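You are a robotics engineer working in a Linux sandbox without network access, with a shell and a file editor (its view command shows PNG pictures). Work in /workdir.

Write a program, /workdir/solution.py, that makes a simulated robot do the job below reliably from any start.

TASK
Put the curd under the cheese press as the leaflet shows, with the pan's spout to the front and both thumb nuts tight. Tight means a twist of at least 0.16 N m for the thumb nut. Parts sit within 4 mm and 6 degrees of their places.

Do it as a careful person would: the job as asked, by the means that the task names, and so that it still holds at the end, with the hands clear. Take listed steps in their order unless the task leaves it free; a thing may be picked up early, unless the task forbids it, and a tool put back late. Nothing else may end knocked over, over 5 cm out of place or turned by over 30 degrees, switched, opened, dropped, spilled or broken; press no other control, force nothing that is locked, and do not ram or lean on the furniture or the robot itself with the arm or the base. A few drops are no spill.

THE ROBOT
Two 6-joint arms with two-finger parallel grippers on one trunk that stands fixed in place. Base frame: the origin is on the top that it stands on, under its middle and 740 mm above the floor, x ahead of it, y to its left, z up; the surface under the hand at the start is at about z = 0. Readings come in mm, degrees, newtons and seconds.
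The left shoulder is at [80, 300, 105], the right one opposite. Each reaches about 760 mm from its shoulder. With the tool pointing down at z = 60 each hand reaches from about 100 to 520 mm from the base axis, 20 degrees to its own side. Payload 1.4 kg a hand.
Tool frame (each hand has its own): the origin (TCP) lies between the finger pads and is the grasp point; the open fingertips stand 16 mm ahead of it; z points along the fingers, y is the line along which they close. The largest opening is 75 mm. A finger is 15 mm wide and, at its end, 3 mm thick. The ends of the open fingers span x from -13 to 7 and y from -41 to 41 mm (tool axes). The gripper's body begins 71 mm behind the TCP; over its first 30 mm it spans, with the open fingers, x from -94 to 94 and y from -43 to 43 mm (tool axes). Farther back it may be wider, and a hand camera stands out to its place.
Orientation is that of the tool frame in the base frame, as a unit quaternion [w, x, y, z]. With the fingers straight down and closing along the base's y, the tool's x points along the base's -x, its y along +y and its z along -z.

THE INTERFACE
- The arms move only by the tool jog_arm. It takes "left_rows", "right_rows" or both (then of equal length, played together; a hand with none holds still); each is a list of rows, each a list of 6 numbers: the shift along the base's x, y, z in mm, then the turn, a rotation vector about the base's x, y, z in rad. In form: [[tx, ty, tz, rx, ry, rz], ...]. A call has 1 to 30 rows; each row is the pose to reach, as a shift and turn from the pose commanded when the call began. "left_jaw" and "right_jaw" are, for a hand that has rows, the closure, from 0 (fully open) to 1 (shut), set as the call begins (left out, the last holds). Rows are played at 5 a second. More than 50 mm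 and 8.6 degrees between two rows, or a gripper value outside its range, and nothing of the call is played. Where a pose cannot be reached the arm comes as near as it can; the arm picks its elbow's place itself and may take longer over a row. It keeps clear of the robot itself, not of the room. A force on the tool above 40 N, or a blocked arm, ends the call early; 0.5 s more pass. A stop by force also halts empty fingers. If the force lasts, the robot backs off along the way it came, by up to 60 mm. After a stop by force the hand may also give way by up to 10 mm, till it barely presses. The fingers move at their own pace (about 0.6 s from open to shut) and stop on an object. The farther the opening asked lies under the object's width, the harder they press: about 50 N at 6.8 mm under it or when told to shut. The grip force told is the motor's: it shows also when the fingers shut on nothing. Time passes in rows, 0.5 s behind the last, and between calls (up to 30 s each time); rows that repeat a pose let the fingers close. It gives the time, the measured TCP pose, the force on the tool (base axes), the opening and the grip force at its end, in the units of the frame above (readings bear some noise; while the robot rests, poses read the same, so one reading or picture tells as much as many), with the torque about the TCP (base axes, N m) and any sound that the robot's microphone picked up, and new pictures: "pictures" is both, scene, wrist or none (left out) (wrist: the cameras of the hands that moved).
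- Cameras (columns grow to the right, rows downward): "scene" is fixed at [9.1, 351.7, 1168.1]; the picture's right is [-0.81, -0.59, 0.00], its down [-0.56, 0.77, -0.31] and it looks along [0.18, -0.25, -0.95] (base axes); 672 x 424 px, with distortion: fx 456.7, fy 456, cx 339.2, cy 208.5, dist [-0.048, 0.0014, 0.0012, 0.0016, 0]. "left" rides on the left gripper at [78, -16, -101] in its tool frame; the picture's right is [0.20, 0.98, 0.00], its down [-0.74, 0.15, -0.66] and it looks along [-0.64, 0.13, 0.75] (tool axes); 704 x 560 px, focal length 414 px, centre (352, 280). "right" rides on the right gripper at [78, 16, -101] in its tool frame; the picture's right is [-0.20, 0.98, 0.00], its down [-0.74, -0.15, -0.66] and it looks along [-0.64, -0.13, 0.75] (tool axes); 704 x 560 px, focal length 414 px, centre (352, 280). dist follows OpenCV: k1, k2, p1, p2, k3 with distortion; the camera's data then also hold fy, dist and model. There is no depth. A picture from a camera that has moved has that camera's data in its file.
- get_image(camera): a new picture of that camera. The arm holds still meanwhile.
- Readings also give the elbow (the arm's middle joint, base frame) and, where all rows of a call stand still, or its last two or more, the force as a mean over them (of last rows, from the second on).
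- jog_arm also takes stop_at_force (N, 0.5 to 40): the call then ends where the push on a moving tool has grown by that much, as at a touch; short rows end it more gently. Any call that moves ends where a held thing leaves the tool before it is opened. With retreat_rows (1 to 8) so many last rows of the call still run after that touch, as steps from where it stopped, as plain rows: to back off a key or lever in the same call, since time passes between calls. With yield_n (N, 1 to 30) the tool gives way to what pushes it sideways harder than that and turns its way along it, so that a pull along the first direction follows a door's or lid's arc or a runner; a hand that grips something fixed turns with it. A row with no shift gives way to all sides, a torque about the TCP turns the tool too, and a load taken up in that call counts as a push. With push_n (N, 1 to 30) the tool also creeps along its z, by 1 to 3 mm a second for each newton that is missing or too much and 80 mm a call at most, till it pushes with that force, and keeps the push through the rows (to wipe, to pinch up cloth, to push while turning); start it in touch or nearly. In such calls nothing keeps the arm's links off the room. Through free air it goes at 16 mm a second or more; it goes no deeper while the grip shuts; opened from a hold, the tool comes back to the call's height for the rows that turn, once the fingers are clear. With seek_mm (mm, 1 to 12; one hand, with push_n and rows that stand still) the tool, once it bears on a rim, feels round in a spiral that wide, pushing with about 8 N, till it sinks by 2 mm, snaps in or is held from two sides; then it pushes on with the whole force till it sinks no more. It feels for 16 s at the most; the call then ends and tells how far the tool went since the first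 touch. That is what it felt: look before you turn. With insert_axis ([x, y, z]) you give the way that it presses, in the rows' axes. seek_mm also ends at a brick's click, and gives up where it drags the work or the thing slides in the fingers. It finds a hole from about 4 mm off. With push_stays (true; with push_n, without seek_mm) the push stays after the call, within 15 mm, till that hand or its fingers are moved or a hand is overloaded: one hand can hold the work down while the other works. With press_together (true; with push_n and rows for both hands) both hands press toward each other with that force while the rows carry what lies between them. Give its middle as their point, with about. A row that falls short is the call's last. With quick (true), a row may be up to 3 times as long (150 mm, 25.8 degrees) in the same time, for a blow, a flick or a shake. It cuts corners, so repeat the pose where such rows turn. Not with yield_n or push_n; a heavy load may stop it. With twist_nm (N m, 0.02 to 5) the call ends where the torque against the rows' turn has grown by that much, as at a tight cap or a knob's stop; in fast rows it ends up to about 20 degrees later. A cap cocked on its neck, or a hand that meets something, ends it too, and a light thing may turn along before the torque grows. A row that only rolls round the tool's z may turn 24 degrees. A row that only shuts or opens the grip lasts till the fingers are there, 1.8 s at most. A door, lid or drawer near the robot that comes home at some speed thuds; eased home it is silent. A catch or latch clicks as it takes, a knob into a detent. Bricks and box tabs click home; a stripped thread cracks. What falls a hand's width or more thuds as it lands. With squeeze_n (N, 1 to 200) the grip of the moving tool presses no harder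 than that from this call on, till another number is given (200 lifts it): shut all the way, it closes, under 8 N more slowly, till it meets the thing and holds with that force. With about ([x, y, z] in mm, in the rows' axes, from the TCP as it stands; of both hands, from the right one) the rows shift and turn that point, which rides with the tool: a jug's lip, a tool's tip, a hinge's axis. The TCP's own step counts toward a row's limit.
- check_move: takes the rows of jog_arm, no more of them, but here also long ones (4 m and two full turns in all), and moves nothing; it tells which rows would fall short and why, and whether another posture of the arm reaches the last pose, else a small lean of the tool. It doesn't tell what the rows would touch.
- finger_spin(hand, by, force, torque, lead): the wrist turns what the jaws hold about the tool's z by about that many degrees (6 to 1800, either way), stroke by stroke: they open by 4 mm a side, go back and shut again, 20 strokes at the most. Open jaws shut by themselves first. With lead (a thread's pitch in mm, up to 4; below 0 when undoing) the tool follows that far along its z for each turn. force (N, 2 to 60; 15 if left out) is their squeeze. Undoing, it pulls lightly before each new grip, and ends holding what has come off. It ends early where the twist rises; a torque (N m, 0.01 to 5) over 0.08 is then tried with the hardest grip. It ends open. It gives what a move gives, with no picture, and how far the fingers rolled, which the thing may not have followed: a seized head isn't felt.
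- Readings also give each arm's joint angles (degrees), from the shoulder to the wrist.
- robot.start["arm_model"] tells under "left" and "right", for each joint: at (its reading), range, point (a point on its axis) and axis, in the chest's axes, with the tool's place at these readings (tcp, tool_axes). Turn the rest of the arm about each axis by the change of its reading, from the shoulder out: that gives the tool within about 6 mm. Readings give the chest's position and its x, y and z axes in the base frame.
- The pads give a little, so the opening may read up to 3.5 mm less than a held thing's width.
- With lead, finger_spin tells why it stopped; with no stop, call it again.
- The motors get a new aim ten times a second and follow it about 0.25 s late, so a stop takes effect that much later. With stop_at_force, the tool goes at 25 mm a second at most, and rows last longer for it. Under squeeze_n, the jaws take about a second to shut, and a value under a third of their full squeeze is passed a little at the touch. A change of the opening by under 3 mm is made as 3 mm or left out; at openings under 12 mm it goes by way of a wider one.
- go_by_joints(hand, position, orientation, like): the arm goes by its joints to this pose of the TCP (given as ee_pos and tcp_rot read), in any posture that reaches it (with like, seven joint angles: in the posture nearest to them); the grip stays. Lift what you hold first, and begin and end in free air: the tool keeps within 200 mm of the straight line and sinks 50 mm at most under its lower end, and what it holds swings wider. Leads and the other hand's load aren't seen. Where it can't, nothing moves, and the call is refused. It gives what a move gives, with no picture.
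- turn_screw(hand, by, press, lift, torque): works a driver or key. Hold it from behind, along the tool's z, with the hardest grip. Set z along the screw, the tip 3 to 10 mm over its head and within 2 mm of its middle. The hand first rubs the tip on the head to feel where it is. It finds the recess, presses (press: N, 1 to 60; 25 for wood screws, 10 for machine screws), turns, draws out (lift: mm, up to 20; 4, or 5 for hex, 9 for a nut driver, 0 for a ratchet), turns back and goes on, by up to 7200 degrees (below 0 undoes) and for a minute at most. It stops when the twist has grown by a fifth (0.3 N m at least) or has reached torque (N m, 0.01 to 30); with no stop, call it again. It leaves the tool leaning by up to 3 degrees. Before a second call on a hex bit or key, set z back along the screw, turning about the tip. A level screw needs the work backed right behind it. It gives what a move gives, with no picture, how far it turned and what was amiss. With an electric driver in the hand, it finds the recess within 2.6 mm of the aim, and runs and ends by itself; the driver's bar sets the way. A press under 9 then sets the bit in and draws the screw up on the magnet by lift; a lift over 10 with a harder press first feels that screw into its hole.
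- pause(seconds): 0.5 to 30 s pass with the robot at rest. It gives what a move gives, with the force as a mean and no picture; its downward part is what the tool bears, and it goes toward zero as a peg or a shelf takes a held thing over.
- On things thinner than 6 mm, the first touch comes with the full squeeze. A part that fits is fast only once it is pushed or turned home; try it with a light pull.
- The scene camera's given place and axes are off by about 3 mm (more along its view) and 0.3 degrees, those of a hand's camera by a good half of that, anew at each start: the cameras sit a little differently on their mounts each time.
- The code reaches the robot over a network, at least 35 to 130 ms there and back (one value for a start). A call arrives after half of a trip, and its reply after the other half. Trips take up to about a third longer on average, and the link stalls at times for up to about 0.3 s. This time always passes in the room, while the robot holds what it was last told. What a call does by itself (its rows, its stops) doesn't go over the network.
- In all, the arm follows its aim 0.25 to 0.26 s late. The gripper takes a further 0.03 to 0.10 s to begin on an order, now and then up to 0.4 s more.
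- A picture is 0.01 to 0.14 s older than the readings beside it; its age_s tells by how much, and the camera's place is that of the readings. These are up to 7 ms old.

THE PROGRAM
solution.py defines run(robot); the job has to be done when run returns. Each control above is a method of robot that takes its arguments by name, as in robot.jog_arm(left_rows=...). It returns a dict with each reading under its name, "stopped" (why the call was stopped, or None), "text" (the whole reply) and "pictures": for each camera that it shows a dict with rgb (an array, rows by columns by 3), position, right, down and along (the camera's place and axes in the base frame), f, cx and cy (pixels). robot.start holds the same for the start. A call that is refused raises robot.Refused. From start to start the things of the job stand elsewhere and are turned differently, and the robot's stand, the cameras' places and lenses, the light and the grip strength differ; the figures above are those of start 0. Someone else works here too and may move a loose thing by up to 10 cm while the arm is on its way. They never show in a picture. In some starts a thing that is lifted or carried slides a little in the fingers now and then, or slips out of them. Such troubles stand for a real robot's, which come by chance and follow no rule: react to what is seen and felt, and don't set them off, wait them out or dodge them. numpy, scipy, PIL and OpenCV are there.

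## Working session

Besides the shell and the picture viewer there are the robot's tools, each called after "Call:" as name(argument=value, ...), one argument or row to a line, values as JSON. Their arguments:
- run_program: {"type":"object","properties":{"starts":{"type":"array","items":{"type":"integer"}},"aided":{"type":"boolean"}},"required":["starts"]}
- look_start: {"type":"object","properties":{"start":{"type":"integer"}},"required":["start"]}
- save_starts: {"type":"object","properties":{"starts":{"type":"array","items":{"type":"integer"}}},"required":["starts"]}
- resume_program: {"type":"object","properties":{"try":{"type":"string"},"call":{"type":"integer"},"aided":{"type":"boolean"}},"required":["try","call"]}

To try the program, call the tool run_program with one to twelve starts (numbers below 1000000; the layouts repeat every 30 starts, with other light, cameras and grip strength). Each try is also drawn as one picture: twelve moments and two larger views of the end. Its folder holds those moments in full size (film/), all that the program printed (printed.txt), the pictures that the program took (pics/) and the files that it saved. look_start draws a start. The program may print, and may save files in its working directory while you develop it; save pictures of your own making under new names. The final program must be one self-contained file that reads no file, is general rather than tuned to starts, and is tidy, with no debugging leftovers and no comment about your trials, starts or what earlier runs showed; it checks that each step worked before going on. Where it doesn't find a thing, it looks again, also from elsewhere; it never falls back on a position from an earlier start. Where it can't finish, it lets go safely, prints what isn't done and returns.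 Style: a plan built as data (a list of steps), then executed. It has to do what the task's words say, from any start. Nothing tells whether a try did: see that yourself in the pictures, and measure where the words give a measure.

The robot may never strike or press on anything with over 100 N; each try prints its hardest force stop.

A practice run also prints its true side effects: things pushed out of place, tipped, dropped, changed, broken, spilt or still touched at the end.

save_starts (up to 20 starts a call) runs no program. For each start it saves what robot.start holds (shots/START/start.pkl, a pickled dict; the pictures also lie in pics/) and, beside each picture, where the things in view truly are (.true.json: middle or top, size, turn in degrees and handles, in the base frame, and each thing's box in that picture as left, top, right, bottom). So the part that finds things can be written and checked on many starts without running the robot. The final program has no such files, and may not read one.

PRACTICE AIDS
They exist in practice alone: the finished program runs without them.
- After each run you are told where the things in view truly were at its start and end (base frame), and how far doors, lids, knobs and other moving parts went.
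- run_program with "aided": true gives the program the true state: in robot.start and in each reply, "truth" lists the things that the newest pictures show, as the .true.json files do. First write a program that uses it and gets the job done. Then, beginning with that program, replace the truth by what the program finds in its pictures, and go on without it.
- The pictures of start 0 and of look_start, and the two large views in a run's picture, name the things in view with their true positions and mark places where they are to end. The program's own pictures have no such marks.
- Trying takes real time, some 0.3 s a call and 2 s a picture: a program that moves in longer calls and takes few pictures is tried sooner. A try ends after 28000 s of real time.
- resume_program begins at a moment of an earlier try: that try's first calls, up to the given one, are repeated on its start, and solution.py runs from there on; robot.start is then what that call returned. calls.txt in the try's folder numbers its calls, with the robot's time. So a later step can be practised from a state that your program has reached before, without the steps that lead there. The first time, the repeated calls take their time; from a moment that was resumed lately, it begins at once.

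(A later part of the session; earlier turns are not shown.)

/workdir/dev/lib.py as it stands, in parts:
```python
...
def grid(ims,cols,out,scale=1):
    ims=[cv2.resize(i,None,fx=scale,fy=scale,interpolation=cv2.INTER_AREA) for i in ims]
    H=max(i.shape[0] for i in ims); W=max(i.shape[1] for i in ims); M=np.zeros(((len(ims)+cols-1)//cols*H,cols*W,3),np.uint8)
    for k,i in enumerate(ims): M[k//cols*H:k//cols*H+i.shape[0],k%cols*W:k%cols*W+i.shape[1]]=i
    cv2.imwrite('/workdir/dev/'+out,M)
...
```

```bash
cd /workdir/dev; cat src/i_build.py; cat lib.py
```

```text
# ---------------------------------------------------------------- putting the press together

# Where a part belongs on the press, how far above that its guide begins, and how far it may drop.
Place = namedtuple("Place", "kind y z entry drop", defaults=[0.0])
# Parts that go into a close guide go in edge first: how far out that edge is, where it may lie,
# by how much the part is tipped (both in degrees) and how far inside the guide the edge comes down.
Lead = namedtuple("Lead", "radius headings tip inset")
LEADS = {
    "pan": Lead(86, (48, 132, 228, 312), 4, 4.5),
    "mould": Lead(45, range(0, 360, 60), 4, 3),
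    "follower": Lead(41, range(0, 360, 60), 6, 2.5),
}
GUIDES = {"mould": "pan", "follower": "mould"}
PLACED, SEAT_MM, SEAT_LEAN = spread(1.5, 1.2), 3.0, 2.2 * DEG
PITCH, STROKE_STEP, NUT_OPENING = 1.25, 7 * DEG, 42
STOP_TWIST, AIM_TWIST, LEAST_TWIST = 0.3, 0.36, 0.27


def height(part, place):
    """About how far the high side of a part's foot is above a place."""
    relative = inv(place) @ part.world
    return relative[2, 3] + 0.5 * lean_of(relative) * part.size


class Builder(Carrier):
    """Puts the parts in their places and tightens the nuts."""

    def seat_of(self, place):
        return self.press.pose @ shift(0, place.y, place.z)

    def watch(self, helper, arm, part, poses, tools):
        """Bring the helping hand's camera to look at a part across the other camera's line of sight."""
        course = arm.joints_for(np.array(tools))
        keep_out = np.concatenate(arm.balls(course[arm.room(course) > 0], GRIPS[part.kind].opening), 1).reshape(-1, 4)
        sight = unit(poses[:3, 3] - (tools[0] @ arm.mount)[:3, 3])
        posture = self.viewpoint(helper, part, moved(poses, part.body), keep_out, sight)
        if posture is None:
            return [arm]
        self.travel(helper, posture, jaw=0)
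        return [arm, helper]

    def present(self, arm, seat, mouth):
        """Carry the load to the mouth of its guide. Returns the arms whose cameras see it there."""
        part = arm.load
        above = mouth @ shift(z=HOVER) @ inv(part.pose)
        self.travel(arm, arm.joints_for(above))
        self.check_hold(arm)
        arm.way_out = mouth @ shift(z=HOVER) @ inv(part.pose)
        swings = turn(2, np.array([-50, -25, 0, 25, 50]) * DEG * (part.kind == "nut"))
        tools = [arm.way_out, *(seat @ swings @ inv(part.pose)), seat @ inv(part.pose) @ shift(z=-BACK_OFF)]
        return self.watch(self.other(arm), arm, part, mouth @ shift(z=4), tools)

    def align(self, eyes, place):
        """Hold the load at a place in free air and measure it against the press."""
        arm, part = eyes[0], eyes[0].load
        for _ in range(3):
            self.settle(arm, place @ inv(part.pose), 1.5, 3)
            was = part.world
            views = [self.look(eye) for eye in eyes]
            shares = self.measure_at_press(views, part, IN_HAND)
            print("   align", {t.kind[:3]: round(float(s), 2) for t, s in shares.items()}, untwist(inv(was) @ part.world) / U, [untwist(v.arm.fix)[:3] for v in views])  #dbg
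            debug(self, views, "align")  #dbg
            if shares[part] < 0.8 * GRIPS[part.kind].share:
                self.check_hold(arm)
            elif norm((part.world - was)[:2, 3]) < 0.8:
                break

    def wiggle(self, arm, place, radius):
        """Circle the load about a place, ever wider, and come back."""
        t = np.arange(1, MAX_ROWS - 1)
        size = np.minimum(0.3 + t / 24, (t[-1] - t) / 3).clip(0, 1)
        rock = 0 if arm.load.kind in ROUND else 1.5 * DEG
        offsets = np.c_[radius * np.cos(t * 1.05), radius * np.sin(t * 1.05), 0 * t, rock * np.sin(t * 0.67)]
        tools = place @ upright(offsets * size[:, None]) @ inv(arm.load.pose)
        self.play(arm, self.aims(arm, arm.joints_for(tools)))

    def tip_in(self, arm, mouth, attempt):
        """Dip the load's low edge into its guide, slide it against the guide's side and level it."""
        part, lead = arm.load, LEADS[arm.load.kind]
        axes = upright(np.r_[mouth[:3, 3], state_of(self.press.pose)[3]])
        edges = axes @ turn(2, np.array(lead.headings) * DEG) @ shift(lead.radius)
        hand = mouth @ inv(part.pose)
        edge = edges[np.argsort(norm(edges[:, :2, 3] - hand[:2, 3], axis=1))[attempt % len(edges)]]

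        def at(out, up, tip, yaw=0):
            return edge @ shift(out, 0, up) @ turn(1, tip * DEG) @ turn(2, yaw * DEG) @ inv(edge) @ mouth

        rocking = [] if part.kind in ROUND else [at(7, -9, -0.5, yaw) for yaw in (2, -2, 1.5, -1)]
        self.settle(arm, at(-lead.inset, 4, lead.tip) @ inv(part.pose), 1.0, 3)
        self.steer(arm, [at(-lead.inset, -7, lead.tip)], 0.1)
        tell(arm, "dipped", mouth)  #dbg
        self.steer(arm, [at(7, -7, lead.tip)], 0.08)
        tell(arm, "slid", mouth)  #dbg
        self.steer(arm, [at(7, -9, -0.5), *rocking, at(0, -10, 0)], 0.1)
        tell(arm, "level", mouth)  #dbg

    def slip_on(self, arm, mouth, attempt):
        """Set the load on the tip of its rod and circle till it drops."""
        self.settle(arm, mouth @ shift(z=3) @ inv(arm.load.pose), 0.7)
        tell(arm, "over", mouth)  #dbg
        self.steer(arm, [mouth @ shift(z=-8)], 0.1)
        tell(arm, "down", mouth)  #dbg
        if height(arm.load, mouth) > -3.5:
            self.wiggle(arm, mouth @ shift(z=-8), 4 + attempt)
            tell(arm, "wiggled", mouth)  #dbg

    def enter(self, eyes, mouth):
        arm, part = eyes[0], eyes[0].load
        for attempt in range(4):
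            self.align(eyes, mouth @ shift(z=8))
            checkpoint(self, "aligned")  #dbg
            (self.tip_in if part.kind in LEADS else self.slip_on)(arm, mouth, attempt)
            if height(part, mouth) < -3:
                return
        raise Trouble(f"the {part.kind} did not go in")

    def sink(self, arm, seat):
        """Lead the load down its guide, working it free where it sticks, and centre it on its seat."""
        part, radius = arm.load, 4
        for _ in range(16):
            before = height(part, seat)
            if before < 3.5 or radius > 16:
                break
            self.steer(arm, [seat @ shift(z=max(before - 16, -6))], 0.15)
            tell(arm, "down", seat)  #dbg
            if height(part, seat) > max(before - 9, 3.5):
                self.wiggle(arm, seat @ shift(z=height(part, seat) - 9), radius)
                tell(arm, "wiggled", seat)  #dbg
            radius = radius + 4 if height(part, seat) > before - 3 else 4
        if height(part, seat) > 3.5:
            raise Trouble(f"the {part.kind} is stuck above its seat")
        if part.kind in LEADS:
            off = (inv(seat) @ part.world)[:2, 3]
            self.steer(arm, [seat @ shift(*(-3 * off).clip(-6, 6), -3), seat @ shift(z=-4)], 0.1)
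            tell(arm, "centred", seat)  #dbg

    def sits(self, eyes, part, place, expected, doubt=PLACED):
        """Look whether a part is in its place; if so, it is taken as mounted."""
        part.pose = expected
        views = [self.look(eye) for eye in eyes]
        shares = self.measure_at_press(views, part, doubt)
        off = inv(self.seat_of(place)) @ part.pose
        debug(self, views, "end")  #dbg
        print("   sits", {t.kind[:3]: round(float(s), 2) for t, s in shares.items()}, untwist(off) / U)  #dbg
        rise = place.entry if part.kind == "nut" else 0
        lean = SEAT_LEAN * (3 if part.kind in ("spring", "nut") else 1)
        seen = shares[part] > GRIPS[part.kind].share
        if seen and norm(off[:2, 3]) < SEAT_MM and -SEAT_MM < off[2, 3] < SEAT_MM + rise and lean_of(off) < lean:
            part.place = place
        return seen

    def inspect(self, part, place, expected):
        """After a mishap, look for a part at its place from both sides. Returns whether it shows there."""
        part.pose, eyes = expected, []
        for arm in self.arms:
            posture = self.viewpoint(arm, part, moved(expected, part.body))
            if posture is not None:
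                self.travel(arm, posture, jaw=0)
                eyes.append(arm)
        seen = bool(eyes) and self.sits(eyes, part, place, expected, spread(4, 3))
        if not seen:
            part.pose = AWAY
        self.free_hands()
        return seen

    def mount(self, place):
        """Put a part in its place; a nut is only started on its thread."""
        for part in self.things:
            if part.kind == place.kind and not part.place and part.pose is AWAY:
                self.inspect(part, place, self.seat_of(place) @ shift(z=place.entry / 2 * (part.kind == "nut")))
            if part.place == place:
                return
        seat, entry = self.seat_of(place) @ shift(z=place.drop), place.entry - place.drop
        arm = self.fetch(place.kind, seat, entry)
        part, (seat, ease) = arm.load, self.best_turn(arm, seat, entry)
        if ease < LEAST_EASE:
            raise Trouble(f"the {part.kind} has shifted too far in the fingers")
        mouth = seat @ shift(z=entry)
        for guide in self.things:
            if guide.kind == GUIDES.get(part.kind):
                mouth[:2, 3] = guide.pose[:2, 3]
        eyes = self.present(arm, seat, mouth)
        if part.kind == "nut":
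            self.release(arm, self.start_thread(eyes, mouth))
        else:
            self.enter(eyes, mouth)
            self.sink(arm, seat)
            self.release(arm)
        fallen = 0 if part.kind == "nut" else place.drop and part.pose[2, 3] - self.seat_of(place)[2, 3]
        self.sits(eyes, part, place, shift(z=-fallen) @ part.pose)
        if not part.place:
            self.free_hands()
            self.inspect(part, place, self.seat_of(place) @ turn(2, state_of(part.pose)[3]))
        if not part.place:
            raise Trouble(f"the {part.kind} does not sit in its place")
        self.free_hands()

    def swing(self, arm, nut, axis, grasp):
        """The longest run of turns about a rod's axis, counted down, at which the arm can hold its nut."""
        yaws = np.arange(np.pi, -np.pi, -3 * DEG)
        joints = arm.joints_for(axis @ turn(2, yaws) @ grasp)
        fine = arm.room(joints) > 3 * DEG
        if fine.any():
            fine[fine] = self.clearance(arm, joints[fine], NUT_OPENING, [nut], tips=30) > 12
        start = np.argmin(fine)
        yaws, fine = np.unwrap(np.roll(yaws, -start)), np.roll(fine, -start)
        run = max((piece[1:] for piece in np.split(yaws, np.flatnonzero(~fine))), key=len)
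        return np.linspace(run[0], run[-1], int((run[0] - run[-1]) / STROKE_STEP) + 2) if len(run) > 9 else []

    def start_thread(self, eyes, mouth):
        """Slip the nut onto its rod and turn it till a pull shows that the thread holds. Returns a way out."""
        arm, nut = eyes[0], eyes[0].load
        yaws = self.swing(arm, nut, mouth @ shift(z=6), inv(nut.pose))
        if not len(yaws):
            raise Trouble("there is no room to turn the nut")
        self.steer(arm, mouth @ shift(z=12) @ turn(2, np.linspace(0, wrap(yaws[0]), 8)), 0.6)
        arm.way_out = mouth @ shift(z=10) @ turn(2, yaws[0]) @ inv(nut.pose)
        for attempt in range(3):
            self.enter(eyes, mouth @ turn(2, yaws[0]))
            self.steer(arm, mouth @ shift(z=-13 - 3 * attempt) @ turn(2, yaws), 0.6)
            tell(arm, "turned", mouth)  #dbg
            pressed = nut.world[2, 3]
            self.steer(arm, [mouth @ shift(z=3) @ turn(2, yaws[-1])], 0.2)
            tell(arm, "pulled", mouth)  #dbg
            if nut.world[2, 3] < pressed + 5:
                caught = mouth @ shift(z=pressed - mouth[2, 3])
                self.steer(arm, [caught @ turn(2, yaws[-1])], 0.2)
                return caught @ turn(2, yaws.mean()) @ inv(nut.pose) @ shift(z=-BACK_OFF)
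            self.steer(arm, mouth @ shift(z=8) @ turn(2, yaws[::-1]), 0.6)
        raise Trouble("the nut's thread did not catch")

    def tighten(self, place):
        """Screw a nut down, stroke by stroke, and twist it tight."""
        nut = next(part for part in self.things if part.place == place)
        axis = self.seat_of(place)
        axis[2, 3] = nut.pose[2, 3]
        ways = [(arm, grasp, self.swing(arm, nut, axis, grasp)) for arm in self.arms for grasp in grasps("nut")[-5:]]
        arm, grasp, yaws = max(ways, key=lambda way: len(way[2]) - 12 * way[1][2, 2])
        print("   strokes", arm.hand, round(np.arccos(-grasp[2, 2]) / DEG), yaws[[0, -1]] / DEG)  #dbg
        if not len(yaws):
            raise Trouble("there is no room to turn the nut")
        middle = len(yaws) // 2
        way_in = axis @ turn(2, yaws[middle]) @ grasp @ shift(z=-BACK_OFF)
        self.travel(arm, arm.joints_for(way_in), jaw=NUT_OPENING)
        self.sits([arm], nut, place, nut.pose, spread((0.5, 0.5, 1.5), 0.5))
        axis[2, 3], arm.way_out = nut.pose[2, 3], way_in
        self.settle(arm, axis @ turn(2, yaws[middle]) @ grasp, 1.2, 2)
        arm.trim, back = np.zeros(6), middle
        for _ in range(int(2 * np.pi * (place.entry + 4) / PITCH / (yaws[0] - yaws[-1]))):
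            aims = self.aims(arm, arm.joints_for(axis @ turn(2, yaws) @ grasp))
            self.play(arm, aims[[back, *range(back, -1, -1), 0]], jaw=NUT_OPENING)
            stopped = self.play(arm, aims[[0, 0, *range(len(aims))]], jaw=0, twist_nm=STOP_TWIST)
            back = norm(step_between(arm.aim, aims)[:, 3:], axis=1).argmin()
            print("      stroke", back, arm.opening, arm.force, arm.torque, stopped)  #dbg
            if abs(arm.opening - GRIPS["nut"].width) > 4:
                raise Trouble("the fingers have lost the nut")
            axis = axis @ shift(z=PITCH * (yaws[back] - yaws[0]) / (2 * np.pi))
            if stopped:
                self.play(arm, aims[[back, *range(back, -1, -1), 0]], jaw=NUT_OPENING)
                twist_nm, back = self.twist_home(arm, axis, grasp, yaws), 6
                if twist_nm > LEAST_TWIST:
                    break
        else:
            raise Trouble("the nut does not come tight")
        self.back_out(arm)
        self.sits([arm], nut, place, axis, spread((0.5, 0.5, 1.5), 0.5))
        if nut.pose[2, 3] > self.seat_of(place)[2, 3] + SEAT_MM:
            raise Trouble("the nut is stuck above its spring")
        self.free_hands()

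    def twist_home(self, arm, axis, grasp, yaws):
        """Turn the nut in small steps till it bears the twist aimed at. Returns the most that it bore."""
        self.jaw(arm, 0)
        twists = []
        for yaw in np.linspace(yaws[0], yaws[6], 15)[1:]:
            self.play(arm, self.aims(arm, arm.joints_for(axis @ turn(2, np.full(3, yaw)) @ grasp)))
            twists.append(arm.torque[2])
            if twists[-1] > AIM_TWIST:
                break
        print("      twists", np.array(twists))  #dbg
        return max(twists)


# ---------------------------------------------------------------- the plan

BAR_FOOT = DECK + PAN_FLOOR + CURD_TOP + BOSS_TOP
BAR_TOP = BAR_FOOT + BAR_HEIGHT
NUT_FOOT = BAR_TOP + SPRING_HEIGHT
PAN = Place("pan", 0, DECK, BRACKETS)
MOULD = Place("mould", 0, DECK + PAN_FLOOR, LUGS)
FOLLOWER = Place("follower", 0, MOULD.z + CURD_TOP, MOULD_RIM - CURD_TOP)
BAR = Place("bar", 0, BAR_FOOT, ROD_TOP - BAR_FOOT)
LEFT_SPRING, RIGHT_SPRING = (Place("spring", s * ROD_Y, BAR_TOP, ROD_TOP - BAR_TOP, 10) for s in SIGNS)
LEFT_NUT, RIGHT_NUT = (Place("nut", s * ROD_Y, NUT_FOOT, ROD_TOP - NUT_FOOT, 9) for s in SIGNS)

Step = namedtuple("Step", "text action arguments")
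PLAN = [
    Step("find the press and its parts", Builder.survey, ()),
    Step("set the pan on the base, its spout to the front", Builder.mount, (PAN,)),
    Step("stand the mould with the curd in the pan", Builder.mount, (MOULD,)),
    Step("lay the follower on the curd", Builder.mount, (FOLLOWER,)),
    Step("slide the cross bar down the rods", Builder.mount, (BAR,)),
    Step("put the right spring on", Builder.mount, (RIGHT_SPRING,)),
    Step("put the left spring on", Builder.mount, (LEFT_SPRING,)),
    Step("start the right thumb nut", Builder.mount, (RIGHT_NUT,)),
    Step("start the left thumb nut", Builder.mount, (LEFT_NUT,)),
    Step("tighten the right thumb nut", Builder.tighten, (RIGHT_NUT,)),
    Step("tighten the left thumb nut", Builder.tighten, (LEFT_NUT,)),
    Step("make sure that the right thumb nut is still tight", Builder.tighten, (RIGHT_NUT,)),
]
ATTEMPTS = 6


def carry_out(builder, step):
    """Do one step; after a mishap, free the hands, look around and try again. Returns whether it was done."""
    for attempt in range(ATTEMPTS):
        try:
            if attempt:
                builder.free_hands()
                builder.rescan()
            checkpoint(builder, f"step{PLAN.index(step)}")  #dbg
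            print("STEP", step.text, attempt, builder.robot.t, builder.robot.n, round(time.process_time()))  #dbg
            step.action(builder, *step.arguments)
            return True
        except Trouble as trouble:
            print(f"Trouble while trying to {step.text}: {trouble}.")
    return False


def run(robot):
    builder = Builder(robot)
    for number, step in enumerate(PLAN):
        if not carry_out(builder, step):
            builder.stand_down()
            print("Not done: " + "; ".join(left.text for left in PLAN[number:]) + ".")
            return
    print("The curd is under the press and both thumb nuts are tight.")
import glob, pickle, json, sys, time
for _f in sorted(glob.glob('/workdir/dev/src/*.py')): exec(compile(open(_f).read(),_f,'exec'))
np.set_printoptions(precision=2,suppress=True,linewidth=200)
def draw(v,things,im=None,z=2,col=(0,0,255),occ=None):
    if im is None: im=cv2.resize(v.rgb[...,::-1],None,fx=z,fy=z,interpolation=cv2.INTER_CUBIC)
    for t in things:
        for u in v.edges_of(t,things if occ is None else occ)[1]:
            cv2.circle(im,tuple(np.round(((u+.5)*z-.5)*8).astype(int)),7,col,-1,cv2.LINE_AA,3)
    return im
def true_pose(t):
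    k=t['name'].split()[-1]; x,y,_=t['centre']; a=t['yaw']*DEG; z=t['foot_top_z'][0]
    if k=='pan': return k,upright([x,y,z,a+np.pi/2])@shift(13)
    if k in('bar','leaflet'): return k,upright([x,y,z,a+np.pi/2])
    return k,upright([x,y,z,0])
def truth(s):
    out={}
    for c in ('scene','left','right'):
        for t in json.load(open(f'/workdir/shots/{s%30}/pics/000_{c}.true.json'))['things']: out[t['name'],tuple(t['centre'])]=Thing(*true_pose(t))
    return list(out.values())
def start_view(s):
    d=pickle.load(open(f'/workdir/shots/{s}/start.pkl','rb')); arms=[Arm(h) for h in SIDES]
    for a in arms: a.read(d)
    return View(d['pictures']['scene'],None,np.vstack([a.cover() for a in arms]))
class Fake:
    def __init__(s,log): s.start=log[0][2]
    def get_image(s,camera): return s.reply
def replay(path):
    """cell, views of a logged run"""
    log=pickle.load(open(path+'/log.pkl','rb')); f=Fake(log); c=Cell(f); views=[]
    for name,k,o in log[1:]:
        if name=='get_image':
            f.reply=o; views.append(c.look({a.hand:a for a in c.arms}.get(k['camera'])))
        else:
            for a in c.arms: a.read(o)
    return c,views
def grid(ims,cols,out,scale=1):
    ims=[cv2.resize(i,None,fx=scale,fy=scale,interpolation=cv2.INTER_AREA) for i in ims]
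    H=max(i.shape[0] for i in ims); W=max(i.shape[1] for i in ims); M=np.zeros(((len(ims)+cols-1)//cols*H,cols*W,3),np.uint8)
    for k,i in enumerate(ims): M[k//cols*H:k//cols*H+i.shape[0],k%cols*W:k%cols*W+i.shape[1]]=i
    cv2.imwrite('/workdir/dev/'+out,M)
import os
def calibrated(s,run='010'):
    c,views=replay(f'/workdir/runs/{run}_start{s}'); f=f'/tmp/cal_{run}_{s}.pkl'
    if not os.path.exists(f):
        press=Thing('press',candidates(views,[],'press')[0][1]); cal=Calibration(c.arms,press)
        slab=SOLIDS['press'][0].fill(20); todo=views[1:]
        while todo:
            fr=[v.sees(moved(press.pose,slab),[]).mean() for v in todo]; i=int(np.argmax(fr)); v=todo.pop(i)
            if max(fr)<0.3: break
            cal.sight(v,[press])
        pickle.dump((press.pose,[a.error for a in c.arms]),open(f,'wb'))
    P,E=pickle.load(open(f,'rb'))
    for a,e in zip(c.arms,E): a.error=e
    return c,views,Thing('press',P)
_d=draw; exec(open('/workdir/dev/x_log.py').read()); draw=_d
def ld(pat,k=-1): return load(sorted(glob.glob('/workdir/runs/'+pat))[k])

from PIL import Image
class Replay:
    """a robot that answers from a logged run"""
    class Refused(Exception): pass
    class End(Exception): pass
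    def __init__(s,run,skip=0):
        s.dir=sorted(glob.glob('/workdir/runs/'+run))[-1]; s.log=pickle.load(open(s.dir+'/log.pkl','rb')); s.start=s.log[0][2]; s.i=0
        s.pics=[p for p in sorted(glob.glob(s.dir+'/pics/*.png'),key=lambda p:int(os.path.basename(p).split('_')[0])) if not os.path.basename(p).startswith('000_')]
        s.n=0; s.t=0
    def seek(s,i):
        s.i=s.n=i; s.pics=s.pics[sum(l[0]=='get_image' for l in s.log[:i+1]):]
    def __getattr__(s,name):
        def f(**k):
            s.i+=1; s.n+=1
            if s.i>=len(s.log) or s.log[s.i][0]!=name: raise s.End((s.i,name))
            o=dict(s.log[s.i][2])
            if name=='get_image':
                p=s.pics.pop(0); o['pictures']={k['camera']:{a:np.array(b) if isinstance(b,list) else b for a,b in json.load(open(p[:-4]+'.json')).items()}|{'rgb':np.array(Image.open(p))}}
            return o
        return f
```

```bash
cd /workdir/runs; ls 032_start40 | head -100 | tr '\n' ' '; echo; grep -an "right spring" 032_start40/printed.txt; awk '/STEP put the right spring/{f=1} f' 032_start40/printed.txt | cut -c1-200 | head -70
```

```text
calls.txt ck0000_step0.pkl ck0036_step1.pkl ck0062_aligned.pkl ck0083_step2.pkl ck0108_aligned.pkl ck0122_step3.pkl ck0148_aligned.pkl ck0163_step4.pkl ck0189_aligned.pkl ck0211_step5.pkl ck0238_aligned.pkl ck0283_step5.pkl ck0373_aligned.pkl ck0385_step6.pkl ck0449_step6.pkl ck0517_step6.pkl ck0581_step6.pkl ck0645_step6.pkl ck0707_step6.pkl dbg0039confirm.jpg dbg0041confirm.jpg dbg0044confirm.jpg dbg0047confirm.jpg dbg0051confirm.jpg dbg0059align.jpg dbg0062align.jpg dbg0076end.jpg dbg0086confirm.jpg dbg0088confirm.jpg dbg0091confirm.jpg dbg0094confirm.jpg dbg0097confirm.jpg dbg0105align.jpg dbg0108align.jpg dbg0118end.jpg dbg0125confirm.jpg dbg0127confirm.jpg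 dbg0131confirm.jpg dbg0134confirm.jpg dbg0138confirm.jpg dbg0139confirm.jpg dbg0144align.jpg dbg0148align.jpg dbg0160end.jpg dbg0167confirm.jpg dbg0169confirm.jpg dbg0172confirm.jpg dbg0175confirm.jpg dbg0178confirm.jpg dbg0186align.jpg dbg0189align.jpg dbg0203end.jpg dbg0214confirm.jpg dbg0216confirm.jpg dbg0219confirm.jpg dbg0222confirm.jpg dbg0226confirm.jpg dbg0227confirm.jpg dbg0231align.jpg dbg0234align.jpg dbg0237align.jpg dbg0238confirm.jpg dbg0249end.jpg dbg0257end.jpg dbg0287end.jpg dbg0354confirm.jpg dbg0356confirm.jpg dbg0360confirm.jpg dbg0363confirm.jpg dbg0367confirm.jpg dbg0373align.jpg dbg0383end.jpg dbg0390end.jpg dbg0456end.jpg dbg0522end.jpg dbg0586end.jpg dbg0649end.jpg dbg0712end.jpg film film.png log.pkl pics printed.txt solution.py views0039confirm.pkl views0041confirm.pkl views0044confirm.pkl views0047confirm.pkl views0051confirm.pkl views0059align.pkl views0062align.pkl views0076end.pkl views0086confirm.pkl views0088confirm.pkl views0091confirm.pkl views0094confirm.pkl views0097confirm.pkl views0105align.pkl views0108align.pkl 
77:STEP put the right spring on 0 420 211 53
97:Trouble while trying to put the right spring on: the spring does not sit in its place.
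104:STEP put the right spring on 1 539 283 64
STEP put the right spring on 0 420 211 53
   pick spring right 0.88 tilt 30 [-4.83  1.29 27.66] [ 395.89 -421.09   -0.03    0.  ]
   look 0.7 [-1.24  2.28 -0.06 -0.   -0.    0.  ]
   look 0.6 [-0.04 -0.18 -0.05  0.   -0.    0.  ]
   look 0.79 [-2.09 -0.06 -0.67  0.02 -0.03 -0.  ]
   grip 17.1 [-1.4   0.08 -0.25  0.04  0.1   0.01] [ 0.4 -0.6  0.7]
   look 0.53 [ 0.2   1.03 -0.35 -0.05 -0.   -0.  ]
   look 0.0 [-0.02 -0.04  0.    0.   -0.    0.  ]
   look 0.55 [-11.43   1.71  -9.6    1.91  12.26  -0.15]
   align {'mou': 0.87, 'bar': 0.99, 'fol': 0.7, 'pan': 0.92, 'spr': 0.42, 'pre': 0.85} [ 0.97  1.93  0.18  0.17  0.01 -0.  ] [array([-0.34,  0.52, -0.06]), array([ 0.8 , -0.52, -0.97])]
   align {'mou': 0.87, 'bar': 0.99, 'fol': 0.71, 'pan': 0.91, 'spr': 0.39, 'pre': 0.82} [ 0.78  1.07 -0.2   0.57 -0.05  0.02] [array([-0.25,  1.56, -0.03]), array([ 0.71, -0.56, -0.9 ])]
   align {'mou': 0.87, 'bar': 0.98, 'fol': 0.65, 'pan': 0.9, 'spr': 0.31, 'pre': 0.85} [ 0.18 -1.25  0.6   0.52 -0.11 -0.01] [array([-0.67,  0.31, -0.16]), array([ 0.76, -0.59, -0.76])]
   look 0.7 [ 0.17  0.04 -0.42  0.37 -0.08  0.  ]
      over [-0.03 -0.28  2.92  0.3  -0.17  0.12] [-0.4  0.  -0.5]
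      down [ 1.27 -1.12 -7.17  0.32 -0.43 -0.1 ] [ 0.7 -0.3 -0.5]
      down [ 4.47 -0.58 17.63  0.46 -1.25 -0.09] [1.2 0.6 0.8]
      down [ 7.27 -0.4   8.26  0.22 -1.84 -0.33] [ 1.7 -0.9  1.3]
      down [ 7.07 -0.24 -0.38  0.12 -1.83 -0.47] [ 2.  -0.1  0.1]
   sits {'mou': 0.87, 'bar': 0.98, 'fol': 0.67, 'pan': 0.92, 'spr': 0.19, 'pre': 0.85} [ 7.1   3.15 -0.18  0.25 -1.71 14.45]
   sits {'mou': 0.87, 'bar': 0.93, 'fol': 0.74, 'pan': 0.85, 'spr': 0.14, 'pre': 0.85} [ 3.47  1.88  0.22 -0.3   0.7  14.33]
Trouble while trying to put the right spring on: the spring does not sit in its place.
   found nut 0.87 0.85 [369.73 250.79   0.13   0.  ]
   found nut 0.86 0.78 [361.4  188.76   0.2    0.  ]
   found spring 0.55 0.95 [ 140.76 -236.49   -0.08   -0.  ]
   found spring 0.22 0.0 [710. 618.   0.   0.]
   found spring 0.16 0.0 [-14. 294.   0.   0.]
   found spring 0.14 0.02 [69.27  9.27  0.   -0.  ]
STEP put the right spring on 1 539 283 64
   sits {'mou': 0.85, 'bar': 0.92, 'fol': 0.75, 'pan': 0.87, 'spr': 0.2, 'pre': 0.79} [ 3.32  1.93  2.29 -0.41  0.42 -0.  ]
   pick spring right 0.01 tilt 30 [ 4.33 -2.5  27.66] [ 140.76 -236.49   -0.08   -0.  ]
   look 0.98 [-3.66  0.92  0.04  0.01 -0.01 -0.  ]
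   look 0.89 [ 1.43 -0.13  0.06  0.    0.02 -0.  ]
   look 0.97 [-0.42 -0.08  0.15  0.01 -0.01 -0.  ]
   grip 16.7 [ 0.89 -0.32  0.13 -0.05 -0.25  0.26] [-0.4  0.5  0.5]
   look 0.89 [ 0.19  0.25 -0.01 -0.02  0.03  0.  ]
   look 0.86 [ 0.06 -0.09  0.01  0.15  0.5   0.  ]
   align {'mou': 0.69, 'bar': 0.88, 'fol': 0.67, 'pan': 0.73, 'spr': 0.72, 'pre': 0.8} [-0.47 -0.29  1.79  0.07  0.23  0.1 ] [array([ 0.52, -0.39, -0.06]), array([ 0.82, -0.46, -1.28])]
      over [ 0.15  0.42  2.34  0.09 -0.11 -0.12] [-0.6 -0.4  0.3]
      down [-0.07 -0.27 -8.94 -0.   -0.2  -0.01] [0.9 0.2 0.1]
      down [ 0.14 -0.   12.56 -0.01 -0.19 -0.01] [ 0.  -0.3 -0.3]
      down [ 0.26  0.16 -2.93 -0.02 -0.19 -0.01] [ 0.4 -0.5 -0.1]
   sits {'mou': 0.79, 'bar': 0.86, 'fol': 0.76, 'pan': 0.82, 'spr': 0.81, 'pre': 0.8} [ -0.19  -1.28   0.52  -0.68   0.23 -89.98]
STEP put the left spring on 0 633 385 76
   sits {'mou': 0.67, 'bar': 0.87, 'fol': 0.4, 'pan': 0.72, 'spr': 0.31, 'pre': 0.79} [-2.78 -1.33  0.63  0.6  -1.44 -0.  ]
   found nut 0.89 0.81 [369.73 251.28   0.14   0.  ]
   found nut 0.88 0.79 [361.77 188.56   0.25   0.  ]
   found spring 0.2 0.15 [710.64 617.75   0.01   0.  ]
   found spring 0.19 0.0 [ 172. -654.    0.    0.]
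   found spring 0.12 0.01 [69.32 12.65  0.   -0.  ]
Trouble while trying to put the left spring on: the spring was not found.
   found nut 0.86 0.83 [369.15 250.96   0.04   0.  ]
   found nut 0.86 0.8 [361.03 188.78   0.07   0.  ]
   found spring 0.23 0.0 [710. 618.   0.   0.]
   found spring 0.14 0.0 [-14. 294.   0.   0.]
   found spring 0.14 0.05 [67.12 10.35 -0.   -0.  ]
STEP put the left spring on 1 770 449 85
   sits {'mou': 0.92, 'bar': 0.79, 'fol': 0.65, 'pan': 0.85, 'spr': 0.26, 'pre': 0.86} [ 3.38  2.13  0.34 -1.    0.86 -0.  ]
   found nut 0.89 0.76 [361.67 188.73   0.25   0.  ]
   found nut 0.88 0.78 [369.83 251.01  -0.04   0.  ]
   found spring 0.23 0.0 [ 168. -654.    0.    0.]
   found spring 0.2 0.1 [710.46 617.68  -0.     0.  ]
   found spring 0.14 0.0 [-14. 296.   0.   0.]
Trouble while trying to put the left spring on: the spring was not found.
   found nut 0.86 0.8 [361.42 188.93   0.01   0.  ]
   found nut 0.86 0.85 [369.7  251.09   0.08   0.  ]
   found spring 0.22 0.0 [710. 618.   0.   0.]
   found spring 0.15 0.07 [67.44  8.25 -0.   -0.  ]
   found spring 0.13 0.0 [-14. 292.   0.   0.]
STEP put the left spring on 2 926 517 94
   sits {'mou': 0.86, 'bar': 0.97, 'fol': 0.78, 'pan': 0.88, 'spr': 0.35, 'pre': 0.79} [-3.93 -0.11  1.11  0.12  0.14  0.  ]
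```

```bash
cd /workdir/dev; python -c "
from lib import *
d='/workdir/runs/032_start40/'
ims=[cv2.imread(d+n) for n in ('dbg0222confirm.jpg','dbg0226confirm.jpg','dbg0227confirm.jpg','dbg0238confirm.jpg')]
print([i.shape for i in ims])
grid([i[0:600,400:1000] for i in ims],4,'v.png',0.75)
ims=[cv2.imread(d+n) for n in ('dbg0231align.jpg','dbg0237align.jpg','dbg0249end.jpg')]
grid(ims,1,'v2.png',0.6)
"
```

```text
[(880, 1408, 3), (880, 1408, 3), (880, 1408, 3), (880, 1408, 3)]
```

View /workdir/dev/v.png

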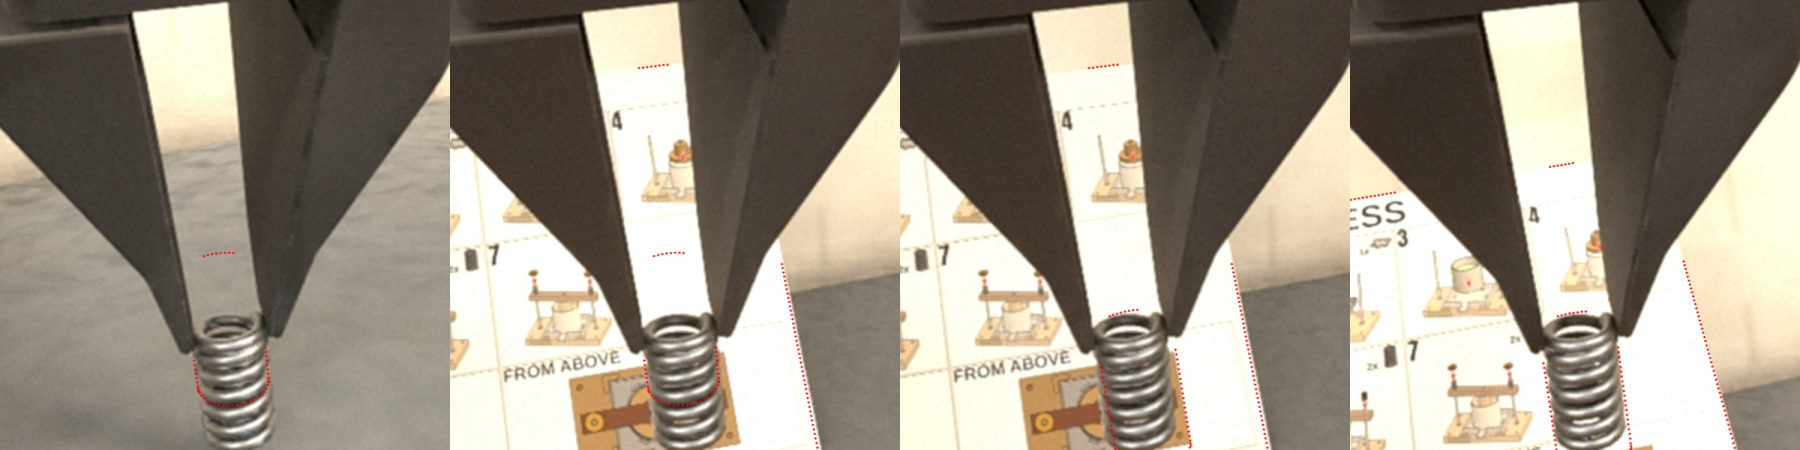

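View /workdir/dev/v2.png

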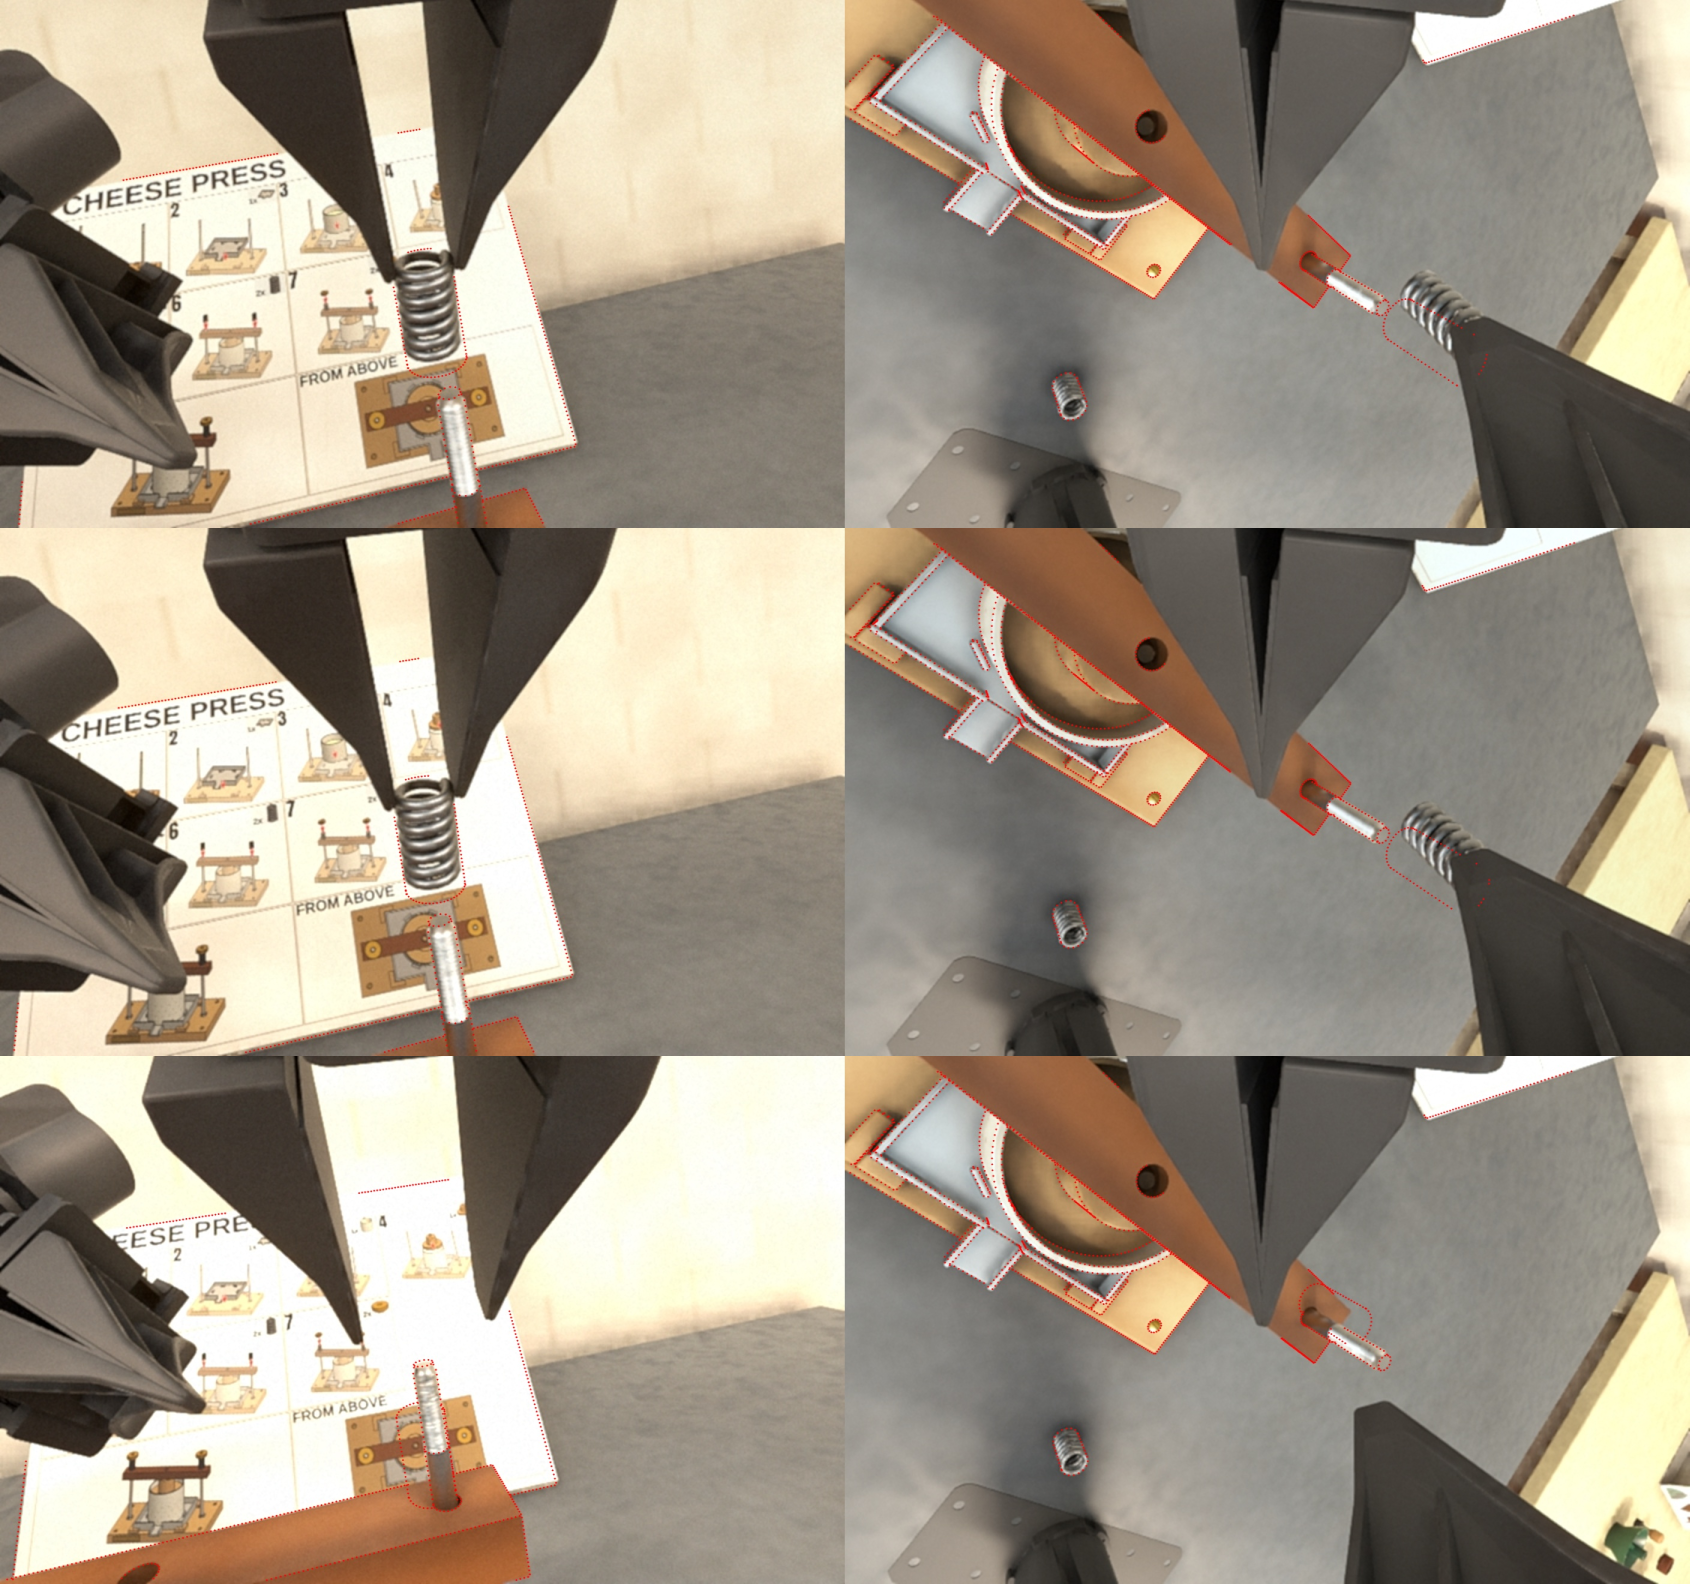

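```bash
cd /workdir/runs; grep -a -B3 "LOST" */printed.txt | cut -c1-260 | head -60; echo; grep -a -B1 -A1 "look 0\.[0-3]" 02[6-9]*/printed.txt 03*/printed.txt | cut -c1-150 | head -120
```

```text
026_start32/printed.txt-   look 0.93 [ 0.48  0.16  0.03  0.04 -0.08 -0.  ]
026_start32/printed.txt-   grip 3.1 [ 0.24  0.56 -0.47  0.31 -0.35  0.17] [-0.4  0.   0.9]
026_start32/printed.txt-   look 0.91 [ 3.51  1.25  0.56 -0.53 -0.15 -0.  ]
026_start32/printed.txt:   LOST [ 230.39 -197.46   91.36   -0.11] time: 217.5 93
--
026_start35/printed.txt-   look 0.72 [-0.97 -0.13 -0.3   0.01 -0.01 -0.  ]
026_start35/printed.txt-   grip 16.8 [-1.91 -0.11 -1.18  0.09 -0.15  0.29] [0.2 0.5 0.8]
026_start35/printed.txt-   look 0.9 [ 1.34  0.48  0.96 -0.02  0.18  0.  ]
026_start35/printed.txt:   LOST [ 368.46 -300.91  163.84    0.16] time: 781.0 398
--
032_start43/printed.txt-   look 0.97 [ 0.3  -0.17 -0.55 -0.12 -0.22  0.  ]
032_start43/printed.txt-   look 0.91 [-0.15  0.15  0.05 -0.09 -0.07 -0.  ]
032_start43/printed.txt-   grip 3.4 [-0.14 -0.73  0.36 -0.01 -0.43 -0.08] [-0.5  0.4  0.5]
032_start43/printed.txt:   LOST [ 274.56 -354.04   37.06   -0.  ] time: 250.9 168

026_start33/printed.txt-   look 0.96 [ 0.71 -1.52 -0.44 -0.02  0.04  0.  ]
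026_start33/printed.txt:   look 0.0 [ 0.  0. -0.  0. -0. -0.]
026_start33/printed.txt-Trouble while trying to start the right thumb nut: the nut is not where it was.
--
026_start35/printed.txt-   align {'mou': 0.88, 'bar': 0.98, 'fol': 0.87, 'pan': 0.0, 'spr': 0.3, 'pre': 0.84} [-1.43  3.03  1.32 -0.42  0.05 -0.08] [a
026_start35/printed.txt:   look 0.36 [-0.04  0.   -0.08  0.02 -0.01 -0.  ]
026_start35/printed.txt:   look 0.03 [-3.64  5.38 -6.79  4.84  3.33 -0.04]
026_start35/printed.txt-Trouble while trying to put the right spring on: the spring is not where it was.
--
026_start35/printed.txt-   look 0.64 [-0.78  0.24 -0.05 -0.01 -0.    0.  ]
026_start35/printed.txt:   look 0.0 [0. 0. 0. 0. 0. 0.]
026_start35/printed.txt-Trouble while trying to put the right spring on: the spring is not where it was.
--
027_start42/printed.txt-   look 0.92 [-0.2  -0.68 -0.68  0.05 -0.   -0.  ]
027_start42/printed.txt:   look 0.21 [-0.02  0.31 -0.15 -0.01 -0.01 -0.  ]
027_start42/printed.txt:   look 0.07 [-1.58 -0.19 -0.64 -0.11  0.98 -0.04]
027_start42/printed.txt-Trouble while trying to put the right spring on: the spring is not where it was.
--
032_start37/printed.txt-   look 1.0 [ 1.25  1.23 -0.29 -0.35  0.19 -0.11]
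032_start37/printed.txt:   look 0.0 [-0.05  0.07  0.05  0.01 -0.    0.04]
032_start37/printed.txt-Trouble while trying to slide the cross bar down the rods: the bar is not where it was.
--
032_start38/printed.txt-   look 0.93 [-2.83 -2.33  0.44 -0.05  0.01 -0.13]
032_start38/printed.txt:   look 0.02 [-0.96 -0.9  -0.08  0.    0.   -0.1 ]
032_start38/printed.txt-Trouble while trying to set the pan on the base, its spout to the front: the pan is not where it was.
--
032_start40/printed.txt-   look 0.53 [ 0.2   1.03 -0.35 -0.05 -0.   -0.  ]
032_start40/printed.txt:   look 0.0 [-0.02 -0.04  0.    0.   -0.    0.  ]
032_start40/printed.txt-   look 0.55 [-11.43   1.71  -9.6    1.91  12.26  -0.15]
```

```bash
cd /workdir/runs; awk '/STEP slide the cross/{f=1} f' 032_start39/printed.txt | grep -av "found" | cut -c1-200 | head -20; grep -a "found" 032_start39/printed.txt | head -12; awk '/STEP put the left spring/{f=1} f' 032_start43/printed.txt | grep -av "found" | cut -c1-200 | head -50
```

```text
STEP slide the cross bar down the rods 0 370 171 47
Trouble while trying to slide the cross bar down the rods: there is no way to grip the bar.
STEP slide the cross bar down the rods 1 410 275 56
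Trouble while trying to slide the cross bar down the rods: there is no way to grip the bar.
STEP slide the cross bar down the rods 2 455 364 64
Trouble while trying to slide the cross bar down the rods: there is no way to grip the bar.
STEP slide the cross bar down the rods 3 496 435 73
Trouble while trying to slide the cross bar down the rods: there is no way to grip the bar.
STEP slide the cross bar down the rods 4 540 510 82
Trouble while trying to slide the cross bar down the rods: there is no way to grip the bar.
STEP slide the cross bar down the rods 5 584 593 90
Trouble while trying to slide the cross bar down the rods: there is no way to grip the bar.
NOT DONE slide the cross bar down the rods
                                                                                                                                                                                                        
   found leaflet 0.84 0.9 [ 636.88 -111.13    1.47    0.04]
   found mould 0.73 0.89 [ 325.9  -599.95   -0.43    0.  ]
   found bar 0.82 0.98 [452.15  83.77   0.11   0.38]
   found follower 0.89 0.82 [ 449.48 -281.66    0.31    0.  ]
   found pan 0.67 0.86 [226.62 155.02  -1.1    1.84]
   found nut 0.88 0.9 [272.81 263.73  -0.86   0.  ]
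   found nut 0.88 0.85 [267.33 330.99  -0.59   0.  ]
   found spring 0.64 0.93 [ 369.01 -267.07   -0.1     0.  ]
   found spring 0.62 0.86 [ 201.95 -364.09   -0.07   -0.  ]
   found bar 0.84 0.95 [452.13  83.52   0.27   0.39]
   found nut 0.89 0.79 [267.49 331.04  -0.37   0.  ]
   found nut 0.89 0.78 [272.81 263.6   -0.52   0.  ]
STEP put the left spring on 0 619 361 72
   relay -5.0 0.15 [ 182.88 -418.67    0.     -0.33]
   pick spring right 0.15 tilt 0 [-0.  0. 29.] [  99.31 -412.92    0.01    0.  ]
   look 0.75 [-8.16  3.41 -0.06 -0.02 -0.01 -0.  ]
   look 0.84 [-0.44  0.71 -0.15 -0.   -0.02  0.  ]
Trouble while trying to put the left spring on: the right hand does not get down to the spring.
STEP put the left spring on 1 676 457 81
   relay -5.0 0.16 [ 200.29 -424.5     0.     -0.42]
   pick spring right 0.16 tilt 0 [-0.  0. 29.] [ 101.33 -413.5     0.      0.  ]
   look 0.8 [-10.19   3.94  -0.07  -0.02  -0.01  -0.  ]
   look 0.91 [-0.33  0.63 -0.14 -0.01 -0.02  0.  ]
Trouble while trying to put the left spring on: the right hand does not get down to the spring.
STEP put the left spring on 2 737 552 90
   relay -5.0 0.16 [ 176.99 -375.43    0.      0.61]
   pick spring right 0.16 tilt 0 [-0.  0. 29.] [ 101.48 -412.52    0.     -0.  ]
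   look 0.8 [-10.07   2.92  -0.05  -0.02  -0.01  -0.  ]
   look 0.85 [-0.44  0.71 -0.13 -0.   -0.02  0.  ]
Trouble while trying to put the left spring on: the right hand does not get down to the spring.
STEP put the left spring on 3 798 645 100
   relay -5.0 0.16 [ 184.61 -420.53    0.     -0.39]
   pick spring right 0.16 tilt 0 [-0.  0. 29.] [ 101.42 -413.17    0.     -0.  ]
   look 0.82 [-9.99  3.69 -0.07 -0.01 -0.02 -0.  ]
   look 0.85 [-0.62  0.56 -0.15 -0.   -0.02  0.  ]
Trouble while trying to put the left spring on: the right hand does not get down to the spring.
STEP put the left spring on 4 859 737 109
   relay -5.0 0.16 [ 179.16 -426.96    0.      1.82]
   pick spring right 0.16 tilt 0 [-0.  0. 29.] [ 101.09 -413.28    0.      0.  ]
   look 0.75 [-9.89  3.27 -0.06 -0.02 -0.01 -0.  ]
   look 0.82 [-0.33  0.9  -0.14 -0.01 -0.01  0.  ]
Trouble while trying to put the left spring on: the right hand does not get down to the spring.
STEP put the left spring on 5 920 831 120
   relay -5.0 0.15 [ 176.29 -430.96    0.      2.12]
   pick spring right 0.15 tilt 0 [-0.  0. 29.] [  99.51 -412.83    0.      0.  ]
   look 0.77 [-7.85  3.53 -0.06 -0.01 -0.01 -0.  ]
   look 0.78 [-0.39  0.52 -0.12 -0.   -0.02  0.  ]
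Trouble while trying to put the left spring on: the right hand does not get down to the spring.
NOT DONE put the left spring on
                                                                                                                                                                                                        
```

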